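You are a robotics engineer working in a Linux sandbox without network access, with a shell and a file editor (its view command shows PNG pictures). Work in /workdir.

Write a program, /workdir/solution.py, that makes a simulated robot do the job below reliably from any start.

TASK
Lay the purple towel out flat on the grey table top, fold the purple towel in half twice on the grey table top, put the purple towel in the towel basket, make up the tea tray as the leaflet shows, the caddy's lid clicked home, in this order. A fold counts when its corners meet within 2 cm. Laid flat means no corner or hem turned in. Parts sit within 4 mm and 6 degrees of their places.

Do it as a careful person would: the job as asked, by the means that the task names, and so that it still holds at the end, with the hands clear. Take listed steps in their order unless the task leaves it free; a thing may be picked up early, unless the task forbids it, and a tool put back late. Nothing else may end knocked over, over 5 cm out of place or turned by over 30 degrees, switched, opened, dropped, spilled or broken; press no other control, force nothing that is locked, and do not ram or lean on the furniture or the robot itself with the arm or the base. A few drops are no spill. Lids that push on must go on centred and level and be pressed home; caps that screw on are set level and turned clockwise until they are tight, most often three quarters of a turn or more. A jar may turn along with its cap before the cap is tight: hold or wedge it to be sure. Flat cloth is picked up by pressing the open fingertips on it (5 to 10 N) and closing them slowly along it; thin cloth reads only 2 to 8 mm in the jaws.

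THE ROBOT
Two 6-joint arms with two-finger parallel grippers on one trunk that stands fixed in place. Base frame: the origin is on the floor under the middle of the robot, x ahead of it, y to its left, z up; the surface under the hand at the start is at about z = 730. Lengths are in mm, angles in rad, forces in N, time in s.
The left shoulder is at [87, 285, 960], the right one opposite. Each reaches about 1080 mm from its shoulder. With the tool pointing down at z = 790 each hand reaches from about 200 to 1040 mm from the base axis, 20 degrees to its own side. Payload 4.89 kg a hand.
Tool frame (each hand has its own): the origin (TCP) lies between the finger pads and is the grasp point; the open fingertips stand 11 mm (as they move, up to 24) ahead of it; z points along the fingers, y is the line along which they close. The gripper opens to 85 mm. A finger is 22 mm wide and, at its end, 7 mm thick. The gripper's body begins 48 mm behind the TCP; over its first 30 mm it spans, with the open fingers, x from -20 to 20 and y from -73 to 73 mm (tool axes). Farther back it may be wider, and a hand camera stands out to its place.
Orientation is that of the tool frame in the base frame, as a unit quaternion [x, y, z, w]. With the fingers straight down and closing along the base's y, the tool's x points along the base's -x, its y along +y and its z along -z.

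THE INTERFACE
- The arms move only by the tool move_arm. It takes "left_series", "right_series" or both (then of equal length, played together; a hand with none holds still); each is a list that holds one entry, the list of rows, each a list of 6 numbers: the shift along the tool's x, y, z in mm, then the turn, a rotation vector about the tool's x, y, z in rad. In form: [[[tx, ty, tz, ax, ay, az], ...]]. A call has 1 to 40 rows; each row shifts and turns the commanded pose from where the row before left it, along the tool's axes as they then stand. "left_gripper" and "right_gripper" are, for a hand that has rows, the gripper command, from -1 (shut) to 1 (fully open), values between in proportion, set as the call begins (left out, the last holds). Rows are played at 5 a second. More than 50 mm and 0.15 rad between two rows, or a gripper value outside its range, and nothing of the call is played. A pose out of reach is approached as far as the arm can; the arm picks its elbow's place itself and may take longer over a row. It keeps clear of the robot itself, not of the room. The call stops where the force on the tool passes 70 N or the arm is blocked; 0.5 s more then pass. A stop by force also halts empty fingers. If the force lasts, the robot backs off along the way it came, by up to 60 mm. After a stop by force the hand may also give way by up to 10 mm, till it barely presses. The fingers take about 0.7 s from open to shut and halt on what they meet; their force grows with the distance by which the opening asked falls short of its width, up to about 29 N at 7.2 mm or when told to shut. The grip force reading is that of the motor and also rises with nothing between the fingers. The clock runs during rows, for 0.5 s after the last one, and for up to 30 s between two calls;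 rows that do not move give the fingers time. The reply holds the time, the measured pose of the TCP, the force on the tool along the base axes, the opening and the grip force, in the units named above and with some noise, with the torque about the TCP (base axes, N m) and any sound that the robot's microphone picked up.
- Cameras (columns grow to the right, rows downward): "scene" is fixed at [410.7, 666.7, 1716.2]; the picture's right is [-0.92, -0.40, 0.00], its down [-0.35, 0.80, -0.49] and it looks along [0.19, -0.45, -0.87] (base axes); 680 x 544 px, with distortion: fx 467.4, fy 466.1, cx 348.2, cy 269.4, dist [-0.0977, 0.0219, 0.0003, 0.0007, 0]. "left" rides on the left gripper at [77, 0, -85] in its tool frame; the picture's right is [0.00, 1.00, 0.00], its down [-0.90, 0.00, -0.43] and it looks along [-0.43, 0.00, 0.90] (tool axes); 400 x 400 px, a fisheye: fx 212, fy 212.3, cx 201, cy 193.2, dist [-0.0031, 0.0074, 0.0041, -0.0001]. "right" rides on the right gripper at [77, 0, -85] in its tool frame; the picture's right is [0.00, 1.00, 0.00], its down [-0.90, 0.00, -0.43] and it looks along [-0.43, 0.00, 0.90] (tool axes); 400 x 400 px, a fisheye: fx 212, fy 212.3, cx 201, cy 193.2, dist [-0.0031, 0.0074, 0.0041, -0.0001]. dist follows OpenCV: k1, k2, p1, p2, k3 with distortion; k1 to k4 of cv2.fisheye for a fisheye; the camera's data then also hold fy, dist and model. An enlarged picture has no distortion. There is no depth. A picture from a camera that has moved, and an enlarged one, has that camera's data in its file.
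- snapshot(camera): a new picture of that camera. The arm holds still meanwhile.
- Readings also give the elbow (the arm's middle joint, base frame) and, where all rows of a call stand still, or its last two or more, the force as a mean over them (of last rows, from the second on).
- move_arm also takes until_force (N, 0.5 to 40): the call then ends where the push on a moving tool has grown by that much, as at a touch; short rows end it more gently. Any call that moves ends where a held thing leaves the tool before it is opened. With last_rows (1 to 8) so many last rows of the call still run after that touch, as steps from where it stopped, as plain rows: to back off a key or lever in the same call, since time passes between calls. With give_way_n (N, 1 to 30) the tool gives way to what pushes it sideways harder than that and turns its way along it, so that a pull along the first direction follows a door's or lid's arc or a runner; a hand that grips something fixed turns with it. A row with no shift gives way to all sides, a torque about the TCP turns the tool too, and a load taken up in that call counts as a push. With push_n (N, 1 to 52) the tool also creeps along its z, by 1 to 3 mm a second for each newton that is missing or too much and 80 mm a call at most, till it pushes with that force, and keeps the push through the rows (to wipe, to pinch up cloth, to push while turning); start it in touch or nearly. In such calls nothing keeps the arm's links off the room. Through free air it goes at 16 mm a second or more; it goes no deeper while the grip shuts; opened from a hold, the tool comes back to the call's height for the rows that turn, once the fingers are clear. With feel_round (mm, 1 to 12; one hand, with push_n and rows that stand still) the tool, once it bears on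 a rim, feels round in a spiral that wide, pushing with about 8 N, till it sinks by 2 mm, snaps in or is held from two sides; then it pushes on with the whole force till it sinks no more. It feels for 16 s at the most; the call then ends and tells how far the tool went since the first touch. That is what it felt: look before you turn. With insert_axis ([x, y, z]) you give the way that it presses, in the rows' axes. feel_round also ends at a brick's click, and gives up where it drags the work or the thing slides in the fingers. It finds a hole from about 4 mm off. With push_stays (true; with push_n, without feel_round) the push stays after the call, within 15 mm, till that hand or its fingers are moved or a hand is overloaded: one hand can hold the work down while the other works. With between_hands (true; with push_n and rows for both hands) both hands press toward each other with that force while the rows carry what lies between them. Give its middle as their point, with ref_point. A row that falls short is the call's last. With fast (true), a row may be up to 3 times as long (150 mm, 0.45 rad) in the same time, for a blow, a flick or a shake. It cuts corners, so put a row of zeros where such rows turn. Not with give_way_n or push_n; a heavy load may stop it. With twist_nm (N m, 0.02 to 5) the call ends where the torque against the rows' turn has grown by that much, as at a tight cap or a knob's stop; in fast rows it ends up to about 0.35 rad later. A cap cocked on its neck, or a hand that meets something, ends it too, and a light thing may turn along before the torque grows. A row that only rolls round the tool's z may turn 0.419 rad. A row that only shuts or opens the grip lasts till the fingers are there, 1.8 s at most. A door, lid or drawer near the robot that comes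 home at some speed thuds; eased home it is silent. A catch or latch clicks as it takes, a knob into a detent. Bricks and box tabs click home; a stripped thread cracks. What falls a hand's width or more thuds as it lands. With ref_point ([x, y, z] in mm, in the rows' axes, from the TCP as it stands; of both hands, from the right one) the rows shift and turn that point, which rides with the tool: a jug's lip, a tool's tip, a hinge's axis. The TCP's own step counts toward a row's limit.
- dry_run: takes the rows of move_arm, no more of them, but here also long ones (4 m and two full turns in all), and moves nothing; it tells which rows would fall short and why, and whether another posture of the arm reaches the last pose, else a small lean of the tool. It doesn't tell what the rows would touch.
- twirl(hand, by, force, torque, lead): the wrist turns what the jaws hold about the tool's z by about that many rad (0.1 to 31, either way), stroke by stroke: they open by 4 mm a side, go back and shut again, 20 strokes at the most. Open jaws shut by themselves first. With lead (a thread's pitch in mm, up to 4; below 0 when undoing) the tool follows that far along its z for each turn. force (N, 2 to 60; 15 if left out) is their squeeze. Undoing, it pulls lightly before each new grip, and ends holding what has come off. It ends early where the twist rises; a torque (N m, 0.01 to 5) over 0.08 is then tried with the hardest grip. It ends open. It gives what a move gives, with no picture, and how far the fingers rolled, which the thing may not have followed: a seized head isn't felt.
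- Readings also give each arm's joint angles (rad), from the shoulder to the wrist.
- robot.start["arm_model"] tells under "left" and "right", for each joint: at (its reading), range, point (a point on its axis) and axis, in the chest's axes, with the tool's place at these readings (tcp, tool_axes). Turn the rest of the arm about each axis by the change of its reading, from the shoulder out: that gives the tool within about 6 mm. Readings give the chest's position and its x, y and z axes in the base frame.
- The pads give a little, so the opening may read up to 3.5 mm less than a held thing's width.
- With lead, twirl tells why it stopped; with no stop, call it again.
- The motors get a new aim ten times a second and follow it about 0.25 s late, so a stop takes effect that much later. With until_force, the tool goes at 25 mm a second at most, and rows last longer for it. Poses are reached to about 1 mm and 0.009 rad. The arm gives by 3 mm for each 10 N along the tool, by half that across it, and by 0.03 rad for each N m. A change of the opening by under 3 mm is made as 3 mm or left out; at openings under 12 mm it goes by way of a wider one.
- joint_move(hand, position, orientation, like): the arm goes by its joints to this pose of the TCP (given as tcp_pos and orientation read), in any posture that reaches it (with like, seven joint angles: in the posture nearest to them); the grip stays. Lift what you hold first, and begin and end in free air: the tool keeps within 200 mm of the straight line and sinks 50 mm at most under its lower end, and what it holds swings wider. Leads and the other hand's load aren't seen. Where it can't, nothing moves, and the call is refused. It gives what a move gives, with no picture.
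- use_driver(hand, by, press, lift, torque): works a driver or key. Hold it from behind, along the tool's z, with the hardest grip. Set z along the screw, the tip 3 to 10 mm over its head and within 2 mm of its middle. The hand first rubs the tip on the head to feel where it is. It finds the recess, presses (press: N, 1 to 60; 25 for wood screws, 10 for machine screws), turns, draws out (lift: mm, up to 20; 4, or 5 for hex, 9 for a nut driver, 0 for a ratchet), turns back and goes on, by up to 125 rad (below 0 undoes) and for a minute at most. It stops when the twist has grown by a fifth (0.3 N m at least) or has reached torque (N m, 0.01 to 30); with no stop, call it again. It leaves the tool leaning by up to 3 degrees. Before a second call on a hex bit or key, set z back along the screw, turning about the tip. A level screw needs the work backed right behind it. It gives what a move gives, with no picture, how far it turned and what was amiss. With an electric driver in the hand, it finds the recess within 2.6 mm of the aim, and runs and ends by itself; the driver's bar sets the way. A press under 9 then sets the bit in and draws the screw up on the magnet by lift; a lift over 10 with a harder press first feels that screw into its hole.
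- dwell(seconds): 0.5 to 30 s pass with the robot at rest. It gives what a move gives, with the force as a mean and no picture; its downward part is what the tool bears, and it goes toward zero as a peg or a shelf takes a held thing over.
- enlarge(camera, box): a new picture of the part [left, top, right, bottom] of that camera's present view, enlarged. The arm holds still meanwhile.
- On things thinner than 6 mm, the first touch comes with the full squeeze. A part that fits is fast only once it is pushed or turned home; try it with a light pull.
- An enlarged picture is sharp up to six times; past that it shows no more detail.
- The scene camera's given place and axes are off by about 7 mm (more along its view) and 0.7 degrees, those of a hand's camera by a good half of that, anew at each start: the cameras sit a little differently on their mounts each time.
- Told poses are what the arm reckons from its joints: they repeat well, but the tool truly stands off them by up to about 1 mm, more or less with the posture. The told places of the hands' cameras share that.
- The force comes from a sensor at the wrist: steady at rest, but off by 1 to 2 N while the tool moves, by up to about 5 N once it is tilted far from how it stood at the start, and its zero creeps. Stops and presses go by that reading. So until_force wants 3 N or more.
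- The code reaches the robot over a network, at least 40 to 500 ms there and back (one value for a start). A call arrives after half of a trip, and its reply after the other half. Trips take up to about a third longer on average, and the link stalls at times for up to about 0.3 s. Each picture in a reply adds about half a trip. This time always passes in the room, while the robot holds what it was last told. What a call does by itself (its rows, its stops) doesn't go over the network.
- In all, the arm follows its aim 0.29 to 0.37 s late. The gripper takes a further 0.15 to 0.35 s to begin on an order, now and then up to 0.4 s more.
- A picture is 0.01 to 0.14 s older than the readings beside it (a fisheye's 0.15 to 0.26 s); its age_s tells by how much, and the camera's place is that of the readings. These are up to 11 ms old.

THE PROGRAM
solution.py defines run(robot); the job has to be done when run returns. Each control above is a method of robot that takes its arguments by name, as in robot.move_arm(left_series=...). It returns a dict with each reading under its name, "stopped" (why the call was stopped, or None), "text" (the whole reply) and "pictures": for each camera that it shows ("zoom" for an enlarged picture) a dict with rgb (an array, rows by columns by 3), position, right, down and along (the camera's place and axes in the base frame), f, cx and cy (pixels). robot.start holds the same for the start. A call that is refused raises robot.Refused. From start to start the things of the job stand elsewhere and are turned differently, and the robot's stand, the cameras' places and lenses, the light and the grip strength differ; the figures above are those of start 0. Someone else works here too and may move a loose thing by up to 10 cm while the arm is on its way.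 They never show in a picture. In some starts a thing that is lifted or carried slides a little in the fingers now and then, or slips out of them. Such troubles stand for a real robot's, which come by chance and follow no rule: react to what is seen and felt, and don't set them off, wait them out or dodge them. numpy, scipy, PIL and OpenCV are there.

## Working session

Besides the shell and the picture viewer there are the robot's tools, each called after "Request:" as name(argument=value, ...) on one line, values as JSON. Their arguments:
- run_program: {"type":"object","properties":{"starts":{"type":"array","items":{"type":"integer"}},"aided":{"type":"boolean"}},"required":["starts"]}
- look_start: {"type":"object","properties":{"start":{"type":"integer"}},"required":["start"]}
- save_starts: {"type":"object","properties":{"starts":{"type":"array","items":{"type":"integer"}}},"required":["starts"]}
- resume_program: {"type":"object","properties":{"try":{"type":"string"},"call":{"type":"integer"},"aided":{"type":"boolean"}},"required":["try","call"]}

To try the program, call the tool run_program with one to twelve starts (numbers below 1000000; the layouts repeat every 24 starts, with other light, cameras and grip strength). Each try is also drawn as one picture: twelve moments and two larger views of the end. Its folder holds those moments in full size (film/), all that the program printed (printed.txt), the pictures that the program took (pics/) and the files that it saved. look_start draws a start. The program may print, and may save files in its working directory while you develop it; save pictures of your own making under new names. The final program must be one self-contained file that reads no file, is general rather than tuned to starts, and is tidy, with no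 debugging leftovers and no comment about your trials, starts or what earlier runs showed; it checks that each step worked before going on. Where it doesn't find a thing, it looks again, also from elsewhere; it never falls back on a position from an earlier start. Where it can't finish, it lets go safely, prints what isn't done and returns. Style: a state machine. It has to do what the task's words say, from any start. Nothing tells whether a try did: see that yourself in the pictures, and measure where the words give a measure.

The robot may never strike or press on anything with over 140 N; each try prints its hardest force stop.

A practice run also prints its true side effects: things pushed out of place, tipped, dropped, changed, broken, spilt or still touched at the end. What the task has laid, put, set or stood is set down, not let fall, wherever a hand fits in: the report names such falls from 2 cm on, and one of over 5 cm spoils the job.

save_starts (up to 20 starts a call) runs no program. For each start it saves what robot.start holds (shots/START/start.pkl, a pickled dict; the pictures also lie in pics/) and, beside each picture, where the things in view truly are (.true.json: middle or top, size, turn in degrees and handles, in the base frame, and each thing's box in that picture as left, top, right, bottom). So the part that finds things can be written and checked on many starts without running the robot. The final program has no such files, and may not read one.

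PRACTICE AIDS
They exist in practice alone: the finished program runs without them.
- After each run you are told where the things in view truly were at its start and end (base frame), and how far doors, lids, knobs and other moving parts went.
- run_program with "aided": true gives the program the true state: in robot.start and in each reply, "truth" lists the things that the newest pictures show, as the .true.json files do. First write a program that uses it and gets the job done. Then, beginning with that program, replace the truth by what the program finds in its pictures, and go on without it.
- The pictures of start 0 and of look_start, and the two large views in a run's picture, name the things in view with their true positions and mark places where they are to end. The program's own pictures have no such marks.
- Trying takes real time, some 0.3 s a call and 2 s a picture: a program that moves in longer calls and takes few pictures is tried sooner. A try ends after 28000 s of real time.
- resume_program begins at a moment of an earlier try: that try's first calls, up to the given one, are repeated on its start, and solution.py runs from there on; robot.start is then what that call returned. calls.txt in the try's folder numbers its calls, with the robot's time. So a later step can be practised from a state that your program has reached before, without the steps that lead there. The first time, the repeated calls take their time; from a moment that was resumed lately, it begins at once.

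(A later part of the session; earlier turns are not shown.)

View /workdir/tmp/a.png

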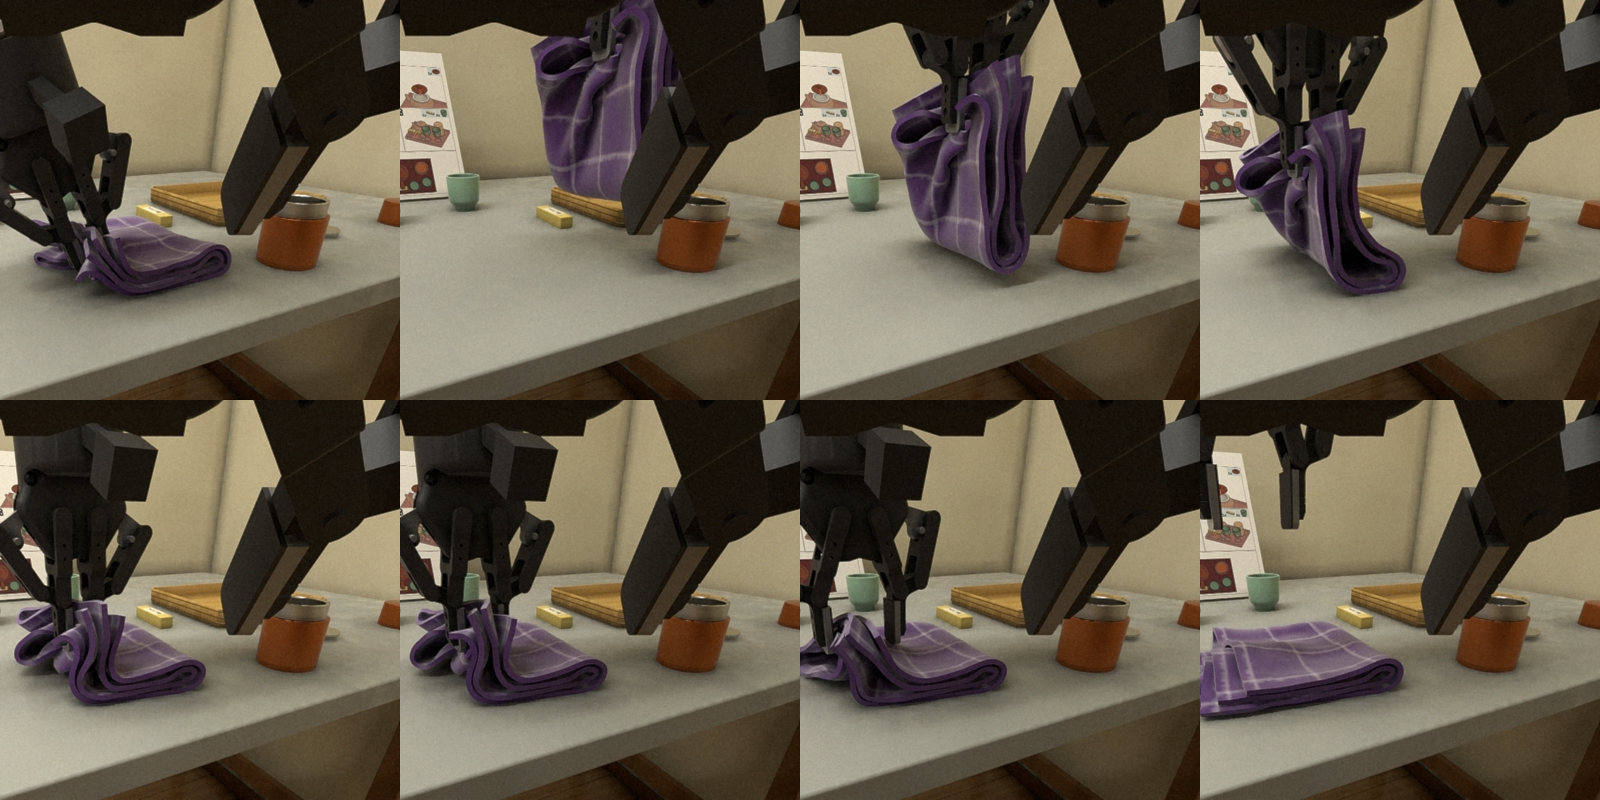

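```bash
cd /workdir; ls; ls exp runs; cat exp/base.py
```

```text
exp
pics
runs
shots
solution.py
src
start0
tmp
exp:
base.py
e1.py
e10.py
e11.py
e2.py
e3.py
e4.py
e5.py
e6.py
e7.py
e8.py
e9.py

runs:
003_start0
004_start0
005_start1
005_start10
005_start11
005_start12
005_start21
005_start7
006_start12
007_start12
008_start12
009_start12
010_start12
011_start12
012_start12
013_start12
014_start12
015_start12
016_start12
import numpy as np, time, cv2, pickle, json
from scipy.spatial.transform import Rotation as Rot

DOWN = np.array([[-1.,0,0],[0,1,0],[0,0,-1]])
def Rz(a): return Rot.from_rotvec([0,0,a]).as_matrix()
def Ry(a): return Rot.from_rotvec([0,a,0]).as_matrix()
def Rx(a): return Rot.from_rotvec([a,0,0]).as_matrix()
def tool(yaw=0,lean=0,roll=0): return Rz(np.radians(yaw))@Ry(-np.radians(lean))@Rx(np.radians(roll))@DOWN
def camrot(p): return np.array([p['right'],p['down'],p['along']]).T
def project(p,X):
    c=(np.asarray(X,float)-p['position'])@camrot(p)
    x,y,z=c[...,0],c[...,1],c[...,2]
    m=p.get('model')
    if m=='fisheye':
        r=np.hypot(x,y)+1e-9; t=np.arctan2(r,z); k=p['dist']
        s=t*(1+k[0]*t**2+k[1]*t**4+k[2]*t**6+k[3]*t**8)/r
        u,v=x*s,y*s
    else:
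        u,v=x/z,y/z
        if m:
            k=p['dist']; r2=u*u+v*v; g=1+k[0]*r2+k[1]*r2*r2+k[4]*r2**3
            u,v=u*g+2*k[2]*u*v+k[3]*(r2+2*u*u),v*g+k[2]*(r2+2*v*v)+2*k[3]*u*v
    return np.stack([p['f']*u+p['cx'],p.get('fy',p['f'])*v+p['cy']],-1)

class B:
    def __init__(s,robot):
        s.r=robot; s.last=robot.start; s.truth={}
        s.pose={h:s.meas(h) for h in ('left','right')}
        s.note(robot.start); s.n=0
    def meas(s,h): return np.array(s.last[h+'_tcp_pos']), Rot.from_quat(s.last[h+'_orientation']).as_matrix()
    def note(s,r):
        for t in r.get('truth',[]) or []:
            k=t['name']
            s.truth[k]=t
    def rows(s,h,p,R,n):
        p0,R0=s.pose[h]; rv=Rot.from_matrix(R0.T@R).as_rotvec(); rows=[]
        for i in range(n):
            Ri=R0@Rot.from_rotvec(rv*i/n).as_matrix()
            rows.append([float(v) for v in list(Ri.T@(p-p0)/n)+list(rv/n)])
        s.pose[h]=(p,R)
        return rows
    def path(s,paths,step=45,grip=None,hold=0,quiet=False,**kw):
        """paths: hand -> list of (p,R)"""
        ser={h:[] for h in paths}
        for i in range(len(next(iter(paths.values())))):
            n=1; T={}
            for h in paths:
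                p,R=paths[h][i]; p0,R0=s.pose[h]
                p=p0 if p is None else np.array(p,float); R=R0 if R is None else R
                T[h]=(p,R)
                n=max(n,int(np.ceil(np.linalg.norm(p-p0)/step)),int(np.ceil(Rot.from_matrix(R0.T@R).magnitude()/0.14)))
            for h in paths: ser[h]+=s.rows(h,*T[h],n)
        for h in paths: ser[h]+=[[0]*6]*hold
        N=len(next(iter(ser.values())))
        for a in range(0,N,40):
            k={h+'_series':[ser[h][a:a+40]] for h in paths}
            if grip is not None:
                for h in paths: k[h+'_gripper']=float(grip/42.5-1)
            t=time.time()
            r=s.r.move_arm(**k,**kw); s.last=r; s.note(r)
            if not quiet:
              for h in paths:
                print(f"[{r['clock']} {time.time()-t:.1f}s] {h} aim {np.round(s.pose[h][0],1)} at {r[h+'_tcp_pos']} F {r[h+'_contact_force']} w {r[h+'_grip_width']} gf {r[h+'_grip_force']} stop {r['stopped']}",[l for l in r['text'].split('\n') if not l.startswith(('left','right','chest','clock'))])
            if a+40>=N and not (r['stopped'] or 'push_n' in kw):
                for h in paths:
                    if np.linalg.norm(s.meas(h)[0]-s.pose[h][0])>4 and np.linalg.norm(r[h+'_contact_force'])<5:
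                        print('SHORT',h); s.pose[h]=s.meas(h)
            if r['stopped'] or 'push_n' in kw:
                for h in paths: s.pose[h]=s.meas(h)
                break
        return r
    def go(s,h,p=None,R=None,**kw): return s.path({h:[(p,R)]},**kw)
    def snap(s,c):
        r=s.r.snapshot(camera=c); s.note(r); return r['pictures'][c]
    def zoom(s,c,box):
        r=s.r.enlarge(camera=c,box=[int(v) for v in box]); s.note(r); return r['pictures']['zoom']
    def zoom_at(s,c,pic,X,rad):
        X=np.array(X,float); u=project(pic,X); w=max(30,rad/np.linalg.norm(X-pic['position'])*pic['f'])
        H,W=pic['rgb'].shape[:2]
        return s.zoom(c,[max(0,u[0]-w),max(0,u[1]-w),min(W,u[0]+w),min(H,u[1]+w)])
    def cam_to(s,h,C,R,**kw):
        return s.go(h,np.array(C,float)-R@np.array([77,0,-85.]),R,**kw)

def ortho(p,x0,x1,y0,y1,z,res=1.0):
    """top view: image up = +x, image left = +y"""
    xs=np.arange(x1,x0,-res); ys=np.arange(y1,y0,-res)
    X,Y=np.meshgrid(xs,ys,indexing='ij')
    u=project(p,np.stack([X,Y,np.full_like(X,z)],-1)).astype(np.float32)
    return cv2.remap(p['rgb'],u[...,0],u[...,1],cv2.INTER_LINEAR)
def save(name,im): cv2.imwrite(name,im[...,::-1])
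def ahead(w): return np.interp(w,[0,20,40,60,85],[24,23.5,21.5,18,11])
def pinch(b,h,xy,yaw,w=40,F=7,steps=None,z0=745):
    R=tool(yaw)
    b.go(h,[xy[0],xy[1],830],R,grip=w,quiet=True)
    b.go(h,[xy[0],xy[1],z0+ahead(w)+5],R,quiet=True)
    b.go(h,[xy[0],xy[1],728+ahead(w)-3],R,step=5,until_force=4)
    b.path({h:[]} and {h:[(None,None)]},hold=2,push_n=F)
    for g in (steps or [0]):
        b.path({h:[(None,None)]},hold=3,push_n=F,grip=g)
def towel(b,label=''):
    p=b.snap('scene'); t=b.truth['purple towel']; k=np.array(t['own_corners'])
    print(label,'TOWEL',{a:v for a,v in t.items() if a not in('name','box','corners')},'sides',np.round(np.linalg.norm(k-np.roll(k,1,0),axis=1)))
    return p,k
def top(b,h='left',c=None,name='top.png',H=1130,r=200):
    t=b.truth['purple towel']; c=np.array(t['centre'] if c is None else c)
    o='right' if h=='left' else 'left'; sg=1 if h=='left' else -1
    R=tool(0,-10)
    b.path({o:[([600,c[1]-sg*380,1000],DOWN)],h:[(np.array([c[0],c[1],H])-R@np.array([77,0,-85.]),R)]},hold=1,quiet=True,grip=85)
    p=b.snap(h); z=b.zoom_at(h,p,[c[0],c[1],735],r)
    t=b.truth['purple towel']
    im=ortho(z,c[0]-r,c[0]+r,c[1]-r,c[1]+r,735,0.7)
    for k in t['own_corners']: cv2.circle(im,(int((c[1]+r-k[1])/.7),int((c[0]+r-k[0])/.7)),5,(255,255,0),1)
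    save(name,im); k=np.array(t['own_corners'])
    print('TOWEL',{a:v for a,v in t.items() if a not in('name','box','corners')},'sides',np.round(np.linalg.norm(k-np.roll(k,1,0),axis=1)))
    return k
def unit(v): v=np.array(v,float); return v/np.linalg.norm(v)
def pinch2(b,T,w=40,F=7,steps=(0,),z=736):
    """T: hand->(xy,R)"""
    P=lambda zz:{h:[(np.array([xy[0],xy[1],zz])-R[:,2]*ahead(w),R)] for h,(xy,R) in T.items()}
    b.path(P(830),grip=w,quiet=True)
    b.path(P(z+3),quiet=True)
    N={h:[(None,None)] for h in T}
    b.path(N,hold=4,push_n=F)
    for g in steps: b.path(N,hold=3,push_n=F,grip=g)
def closeups(b,h,pts,H=900,rad=45):
    for k in pts:
        b.cam_to(h,[k[0]-40,k[1],H],tool(0,-10),quiet=True,hold=1)
        p=b.snap(h); b.zoom_at(h,p,k,rad)
def edge_pinch(b,h,P,out,w=40,ins=14,thick=8,F=8,stages=(28,16,0),tilts=None,stay=True,yaw=None):
    """P on the hem, out = unit vector out of the cloth. outer finger on the table"""
    a=np.degrees(np.arctan2(out[1],out[0]))-90 if yaw is None else yaw
    if yaw is None: a=(a+90)%180-90
    R0=tool(a); o3=np.array([out[0],out[1],0]); ax=np.cross([0,0,1],o3)  # turning about ax lowers the outer finger
    def pose(wi,t,c):
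        R=Rot.from_rotvec(ax*np.radians(t)).as_matrix()@R0
        tip=np.array([c[0],c[1],730+(wi/2+7)*np.sin(np.radians(t))])
        return tip-R[:,2]*ahead(wi),R
    W=[w]+list(stages)
    if tilts is None: tilts=[np.degrees(np.arcsin(min(.35,thick/(x+7)))) for x in W]
    c=np.array(P[:2])-ins*np.array(out)
    p,R=pose(w,tilts[0],c)
    b.go(h,p+[0,0,70],R,grip=w,quiet=True); b.go(h,p+[0,0,4],R,quiet=True)
    b.go(h,hold=4,push_n=F)
    for i in range(1,len(W)):
        c1=c-(np.array(out)*(W[i-1]-max(W[i],8))/2 if stay else 0)
        p0,_=pose(W[i-1],tilts[i-1],c); p1,R1=pose(W[i],tilts[i],c1); c=c1
        d=p1-p0; d[2]=0
        r=b.path({h:[(b.pose[h][0]+d,R1)]},step=max(.1,np.linalg.norm(d)/2.9),hold=1,push_n=F,grip=W[i]); print('   moment',r[h+'_moment'])
def gaps(b,label=''):
    b.snap('right'); k=np.array(b.truth['purple towel']['own_corners']); d=k[:,None,:2]-k[None,:,:2]
    print(label,'corners',k.astype(int).tolist(),'max gap',round(np.linalg.norm(d,axis=2).max(),1))
```

```bash
cd /workdir; python3 -c "
import json
d=json.load(open('shots/0/pics/000_scene.true.json'))
print(json.dumps(d,indent=0)[:6000])
"; ls shots/0/pics
```

```text
{
"time_s": 0.0,
"things": [
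{
"name": "purple towel",
"centre": [
640.0,
118.0,
750.0
],
"corners": [
[
732.0,
73.0,
734.0
],
[
751.0,
234.0,
737.0
],
[
556.0,
186.0,
750.0
],
[
617.0,
-7.0,
737.0
]
],
"top_z": 791.0,
"own_corners": [
[
547.0,
155.0,
733.0
],
[
594.0,
54.0,
733.0
],
[
617.0,
-7.0,
737.0
],
[
751.0,
234.0,
737.0
]
],
"lies_open": 0.33,
"box": [
288,
217,
346,
276
]
},
{
"name": "grey table top",
"top": [
808.0,
120.0,
730.0
],
"size": [
1340.0,
740.0
],
"yaw": -90.0
},
{
"name": "chaki basket",
"top": [
744.0,
-138.0,
734.0
],
"size": [
202.0,
202.0
],
"yaw": -80.0
},
{
"name": "lacquer tea tray",
"centre": [
549.0,
460.0,
740.0
],
"size": [
240.0,
180.0,
20.0
],
"yaw": -88.0,
"tilt": 0,
"foot_top_z": [
730.0,
750.0
],
"box": [
262,
325,
384,
461
]
},
{
"name": "clay teapot",
"centre": [
832.0,
549.0,
762.0
],
"size": [
108.0,
131.0,
65.0
],
"yaw": -153.0,
"tilt": 0,
"foot_top_z": [
730.0,
795.0
],
"box": [
161,
342,
214,
402
]
},
{
"name": "tea strainer",
"centre": [
750.0,
355.0,
749.0
],
"size": [
63.0,
63.0,
38.0
],
"yaw": 81.0,
"tilt": 0,
"foot_top_z": [
730.0,
768.0
],
"box": [
249,
296,
277,
325
]
},
{
"name": "clay teapot lid",
"centre": [
857.0,
325.0,
744.0
],
"size": [
58.0,
58.0,
29.0
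],
"yaw": 142.0,
"tilt": 0,
"foot_top_z": [
730.0,
759.0
],
"box": [
219,
276,
244,
298
]
},
{
"name": "copper caddy",
"centre": [
562.0,
-104.0,
762.0
],
"size": [
58.0,
58.0,
64.0
],
"yaw": 134.0,
"tilt": 0,
"foot_top_z": [
730.0,
794.0
],
"box": [
398,
173,
422,
204
]
},
{
"name": "inner caddy lid",
"centre": [
529.0,
-214.0,
739.0
],
"size": [
50.0,
50.0,
18.0
],
"yaw": -130.0,
"tilt": 0,
"foot_top_z": [
730.0,
748.0
],
"box": [
425,
161,
443,
175
]
},
{
"name": "celadon cup",
"centre": [
875.0,
202.0,
758.0
],
"size": [
56.0,
53.0,
56.0
],
"yaw": 117.0,
"tilt": 0,
"foot_top_z": [
730.0,
786.0
],
"box": [
234,
224,
260,
252
]
},
{
"name": "celadon cup",
"centre": [
608.0,
270.0,
758.0
],
"size": [
56.0,
53.0,
56.0
],
"yaw": -65.0,
"tilt": 0,
"foot_top_z": [
730.0,
786.0
],
"box": [
323,
286,
348,
315
]
},
{
"name": "wrapped sweet",
"centre": [
497.0,
12.0,
738.0
],
"size": [
80.0,
20.0,
17.0
],
"yaw": -25.0,
"tilt": 0,
"foot_top_z": [
730.0,
747.0
]
},
{
"name": "outer caddy lid",
"centre": [
499.0,
-420.0,
745.0
],
"size": [
58.0,
58.0,
31.0
],
"yaw": -76.0,
"tilt": 0,
"foot_top_z": [
730.0,
761.0
],
"box": [
455,
112,
477,
131
]
},
{
"name": "towel basket",
"centre": [
744.0,
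-138.0,
744.0
],
"size": [
210.0,
210.0,
28.0
],
"yaw": -80.0,
"tilt": 0,
"foot_top_z": [
730.0,
758.0
],
"box": [
305,
127,
396,
199
]
}
]
}
000_left.json
000_left.png
000_left.true.json
000_right.json
000_right.png
000_right.true.json
000_scene.json
000_scene.png
000_scene.true.json
```

View /workdir/start0/pics/000_scene.png

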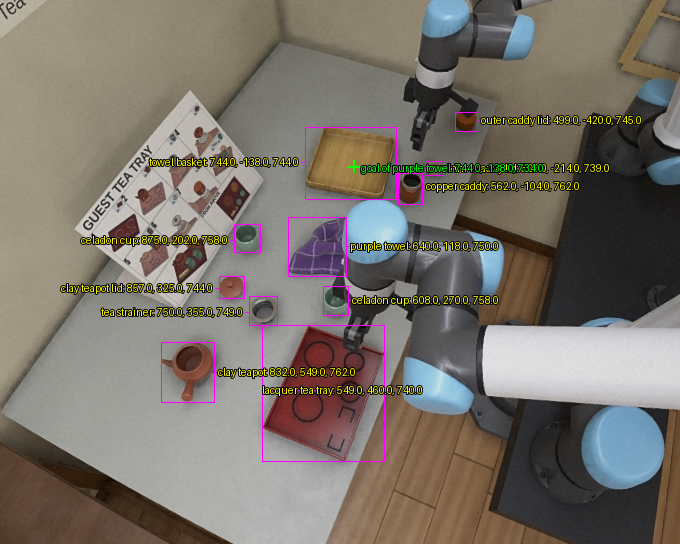

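```bash
cd /workdir; for i in 5 6 7 8 9 10 11; do echo "--- e$i"; cat exp/e$i.py; done; ls runs/004_start0/pics runs/003_start0/pics
```

```text
--- e5
def run(robot):
    b=B(robot)
    p,k=towel(b); k=k[:,:2]
    # 0 near left,1 near right,2 far right,3 far left
    ex=unit(k[3]+k[2]-k[0]-k[1]); ey=np.array([-ex[1],ex[0]]); a=np.degrees(np.arctan2(ex[1],ex[0]))
    ins,side=14,18
    S={'left':k[3]-ins*ex-side*ey,'right':k[2]-ins*ex+side*ey}
    E={'left':k[0]+ins*ex-side*ey,'right':k[1]+ins*ex+side*ey}
    R={'left':tool(a-90),'right':tool(a+90)}
    pinch2(b,{h:(S[h],R[h]) for h in S})
    p,_=towel(b)
    for h in S: p=b.snap(h); b.zoom_at(h,p,b.pose[h][0]-[0,0,20],50)
    def arc(h,ts):
        out=[]
        for t in ts:
            q=S[h]+(E[h]-S[h])*(1-np.cos(t))/2
            out.append(([q[0],q[1],760+8*t/np.pi+105*np.sin(t)],R[h]))
        return out
    b.path({h:arc(h,np.linspace(0,np.pi,15)[1:]) for h in S})
    p,_=towel(b)
    for h in S: p=b.snap(h); b.zoom_at(h,p,b.pose[h][0]-[0,0,20],50)
    b.path({h:[(None,None)] for h in S},grip=30,hold=2)
    b.path({h:[(b.pose[h][0]+[0,0,70],None)] for h in S})
    k=top(b)
    print('gaps',k[3]-k[0],k[2]-k[1])
--- e6
def run(robot):
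    b=B(robot)
    p,k=towel(b); k=k[:,:2]
    ex=unit(k[3]+k[2]-k[0]-k[1]); ey=np.array([-ex[1],ex[0]]); a=np.degrees(np.arctan2(ex[1],ex[0]))
    ins,side=14,18
    S={'left':k[3]-ins*ex-side*ey,'right':k[2]-ins*ex+side*ey}
    R={'left':tool(a-90),'right':tool(a+90)}
    pinch2(b,{h:(S[h],R[h]) for h in S})
    p,k=towel(b); k=k[:,:2]
    E={'left':k[0]+36*ex-side*ey,'right':k[1]+36*ex+side*ey}
    def arc(h,ts):
        out=[]
        for t in ts:
            q=S[h]+(E[h]-S[h])*(1-np.cos(t))/2
            out.append(([q[0],q[1],760+8*t/np.pi+95*np.sin(t)],R[h]))
        return out
    b.path({h:arc(h,np.linspace(0,np.pi,12)[1:]) for h in S})
    b.path({h:[(None,None)] for h in S},grip=30,hold=2)
    b.path({h:[(b.pose[h][0]+[0,0,70],None)] for h in S})
    k=top(b,name='top1.png')
    print('gaps',k[3]-k[0],k[2]-k[1])
    k=k[:,:2]
    b.go('left',[600,400,1000],DOWN)
    # second fold: right end onto left end
    S=(k[2]+k[1])/2+80*ex+14*ey; R=tool(a)
    pinch2(b,{'right':(S,R)},z=742)
    p=b.snap('right'); b.zoom_at('right',p,b.pose['right'][0]-[0,0,20],70)
    p,k=towel(b); k=k[:,:2]
    E=(k[0]+k[3])/2+80*ex-36*ey
    ts=np.linspace(0,np.pi,12)[1:]
    P=[([*(S+(E-S)*(1-np.cos(t))/2),765+15*t/np.pi+95*np.sin(t)],R) for t in ts]
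    b.path({'right':P[:5]})
    p,_=towel(b); b.zoom_at('scene',p,b.pose['right'][0],150); b.snap('right')
    b.path({'right':P[5:]})
    p,_=towel(b); b.zoom_at('scene',p,b.pose['right'][0],150); b.snap('right')
    b.go('right',grip=30,hold=2)
    b.go('right',b.pose['right'][0]+[0,0,70])
    k=top(b,name='top2.png')
--- e7
def run(robot):
    b=B(robot)
    p,k=towel(b); k=k[:,:2]
    ey=unit(k[0]-k[1]); ex=np.array([ey[1],-ey[0]]); a=np.degrees(np.arctan2(ex[1],ex[0]))
    b.go('left',[600,400,1000],DOWN)
    edge_pinch(b,'right',(k[2]+k[1])/2+60*ex,-ey,w=44,ins=14)
    p=b.snap('right'); b.zoom_at('right',p,b.pose['right'][0]-[0,0,20],70)
    p,k=towel(b); k=k[:,:2]
    b.go('right',b.pose['right'][0]+[0,20,70],tool(a))
    p,k=towel(b); k=k[:,:2]
    p=b.snap('right'); b.zoom_at('right',p,b.pose['right'][0]-[0,0,20],70)
--- e8
def run(robot):
    b=B(robot)
    p,k=towel(b); k=k[:,:2]
    ey=unit([22,314]); ex=np.array([ey[1],-ey[0]]); a=np.degrees(np.arctan2(ex[1],ex[0]))
    S=b.pose['right'][0][:2]; R=tool(a)
    E=(k[0]+k[3])/2+60*ex-36*ey
    P=[([*(S+(E-S)*t),z],R) for t,z in ((.2,855),(.4,868),(.6,860),(.8,830),(.93,800),(1,782))]
    b.path({'right':P[:3]})
    p,_=towel(b); b.snap('right')
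    b.path({'right':P[3:]})
    p,_=towel(b); b.snap('right')
    b.go('right',grip=30,hold=2)
    b.go('right',b.pose['right'][0]+[0,0,70])
    k=top(b,'right',name='top2.png')
    b.cam_to('right',[k[0,0]-130,k[0,1]-20,850],tool(0,25)); p=b.snap('right'); b.zoom_at('right',p,k[0]+[0,-70,0],110)
--- e9
def run(robot):
    b=B(robot)
    ey=unit([22,314]); ex=np.array([ey[1],-ey[0]]); a=np.degrees(np.arctan2(ex[1],ex[0]))
    b.go('right',[550,0,900],tool(60),quiet=True)
    P=np.array([520,142])-60*ey
    edge_pinch(b,'right',P,-ex,w=56,ins=20,thick=15,stages=(38,22,0),yaw=a+90)
    gaps(b,'pinched')
    S=b.pose['right'][0]
    b.path({'right':[(S+[10,0,50],tool(a+90)),(S+[45,0,130],None),(S+[70,0,230],None)]},step=25,hold=1)
    gaps(b,'hang')
    y=-388+20
    b.go('right',[830,y,980],tool(87),step=40)
    b.go('right',[830,y,890],None,step=30)
    gaps(b,'touch')
    b.path({'right':[([790,y+2,850],None),([750,y+4,805],None),([728,y+5,775],None)]},step=20)
    gaps(b,'laid')
    b.go('right',grip=40,hold=2)
    b.go('right',b.pose['right'][0]+[0,0,90])
    k=top(b,'right',name='top2.png'); gaps(b,'end')
--- e10
def run(robot):
    b=B(robot)
    y=-80
    b.go('right',[690,y,960],tool(90),step=40)
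    R=Rz(np.radians(-90))@tool(0,38)
    b.cam_to('left',[610,y+330,850],R)
    def side(l):
        p=b.snap('left'); b.zoom_at('left',p,[630,y+70,790],120); gaps(b,l)
    b.go('right',[690,y,890],None,step=30); side('touch')
    b.path({'right':[([650,y,850],None)]},step=20); side('a')
    b.path({'right':[([610,y,805],None)]},step=20); side('b')
    b.path({'right':[([590,y,785],None)]},step=20); side('c')
    b.go('right',grip=24,hold=2); side('d')
    b.go('right',[575,y,785],grip=50,hold=2); side('e')
    b.go('right',b.pose['right'][0]+[0,0,90]); side('f')
--- e11
def run(robot):
    b=B(robot)
    b.go('right',[590,-30,900],tool(0),step=40,quiet=True)
    R=tool(0,38)
    b.go('left',[500,350,950],DOWN,quiet=True)
    edge_pinch(b,'right',[600,-16],np.array([0,1.]),w=56,ins=20,thick=15,stages=(38,22,0))
    b.cam_to('left',[330,60,860],tool(-25,38))
    def side(l):
        p=b.snap('left'); b.zoom_at('left',p,[540,-90,790],120); gaps(b,l)
    side('pinched')
    S=b.pose['right'][0].copy()
    arc=lambda d:(S+[0,-125*(1-np.cos(np.radians(d))),125*np.sin(np.radians(d))],tool(0))
    b.path({'right':[arc(d) for d in (20,40,60,80)]+[(S+[0,-115,170],None)]},step=25,hold=1); side('hang')
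    S+=[0,10,0]
    b.path({'right':[(S+[0,-135,140],None),arc(90),arc(70)]},step=25); side('a')
    b.path({'right':[arc(55),arc(40)]},step=25); side('b')
    b.path({'right':[arc(25),arc(10)]},step=25); side('c')
    b.go('right',grip=26,hold=1); side('d')
    b.go('right',b.pose['right'][0]+[0,15,0],grip=50,hold=1); side('e')
    b.go('right',b.pose['right'][0]+[0,0,90]); side('f')
runs/003_start0/pics:
000_left.json
000_left.png
000_right.json
000_right.png
000_scene.json
000_scene.png
003_right.json
003_right.png
004_zoom.json
004_zoom.png
005_zoom.json
005_zoom.png
006_zoom.json
006_zoom.png
007_zoom.json
007_zoom.png
010_zoom.json
010_zoom.png
011_zoom.json
011_zoom.png
012_zoom.json
012_zoom.png

runs/004_start0/pics:
000_left.json
000_left.png
000_right.json
000_right.png
000_scene.json
000_scene.png
003_right.json
003_right.png
004_zoom.json
004_zoom.png
005_zoom.json
005_zoom.png
009_right.json
009_right.png
010_zoom.json
010_zoom.png
014_left.json
014_left.png
015_zoom.json
015_zoom.png
018_left.json
018_left.png
019_zoom.json
019_zoom.png
021_left.json
021_left.png
022_zoom.json
022_zoom.png
025_left.json
025_left.png
026_zoom.json
026_zoom.png
028_left.json
028_left.png
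029_zoom.json
029_zoom.png
032_left.json
032_left.png
033_zoom.json
033_zoom.png
035_left.json
035_left.png
036_zoom.json
036_zoom.png
040_right.json
040_right.png
041_zoom.json
041_zoom.png
043_right.json
043_right.png
044_zoom.json
044_zoom.png
047_right.json
047_right.png
048_zoom.json
048_zoom.png
050_right.json
050_right.png
051_zoom.json
051_zoom.png
054_left.json
054_left.png
055_zoom.json
055_zoom.png
057_left.json
057_left.png
058_zoom.json
058_zoom.png
061_left.json
061_left.png
062_zoom.json
062_zoom.png
064_left.json
064_left.png
065_zoom.json
065_zoom.png
069_right.json
069_right.png
070_zoom.json
070_zoom.png
072_right.json
072_right.png
074_zoom.json
074_zoom.png
076_right.json
076_right.png
077_zoom.json
077_zoom.png
080_right.json
080_right.png
081_zoom.json
081_zoom.png
083_right.json
083_right.png
084_zoom.json
084_zoom.png
```

```bash
cd /workdir; cat tmp/tile.py; python3 tmp/tile.py tmp/a.png 3 1.3 runs/003_start0/pics/010_zoom.png runs/003_start0/pics/011_zoom.png runs/003_start0/pics/012_zoom.png runs/004_start0/pics/004_zoom.png runs/004_start0/pics/005_zoom.png runs/004_start0/pics/010_zoom.png; python3 tmp/tile.py tmp/b.png 5 0.85 $(ls runs/004_start0/pics/*zoom.png | tail -n 20)
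```

```text
import sys,cv2,numpy as np
# usage: tile.py out cols scale files...
out,cols,sc=sys.argv[1],int(sys.argv[2]),float(sys.argv[3])
ims=[]
for f in sys.argv[4:]:
    im=cv2.imread(f); im=cv2.resize(im,None,fx=sc,fy=sc,interpolation=cv2.INTER_AREA if sc<1 else cv2.INTER_CUBIC)
    cv2.putText(im,f.split('/')[-1][:-4],(4,14),0,0.5,(0,255,255),1); ims.append(im)
H=max(i.shape[0] for i in ims);W=max(i.shape[1] for i in ims)
rows=(len(ims)+cols-1)//cols
m=np.zeros((rows*H,cols*W,3),np.uint8)
for k,i in enumerate(ims): m[k//cols*H:k//cols*H+i.shape[0],k%cols*W:k%cols*W+i.shape[1]]=i
cv2.imwrite(out,m)
```

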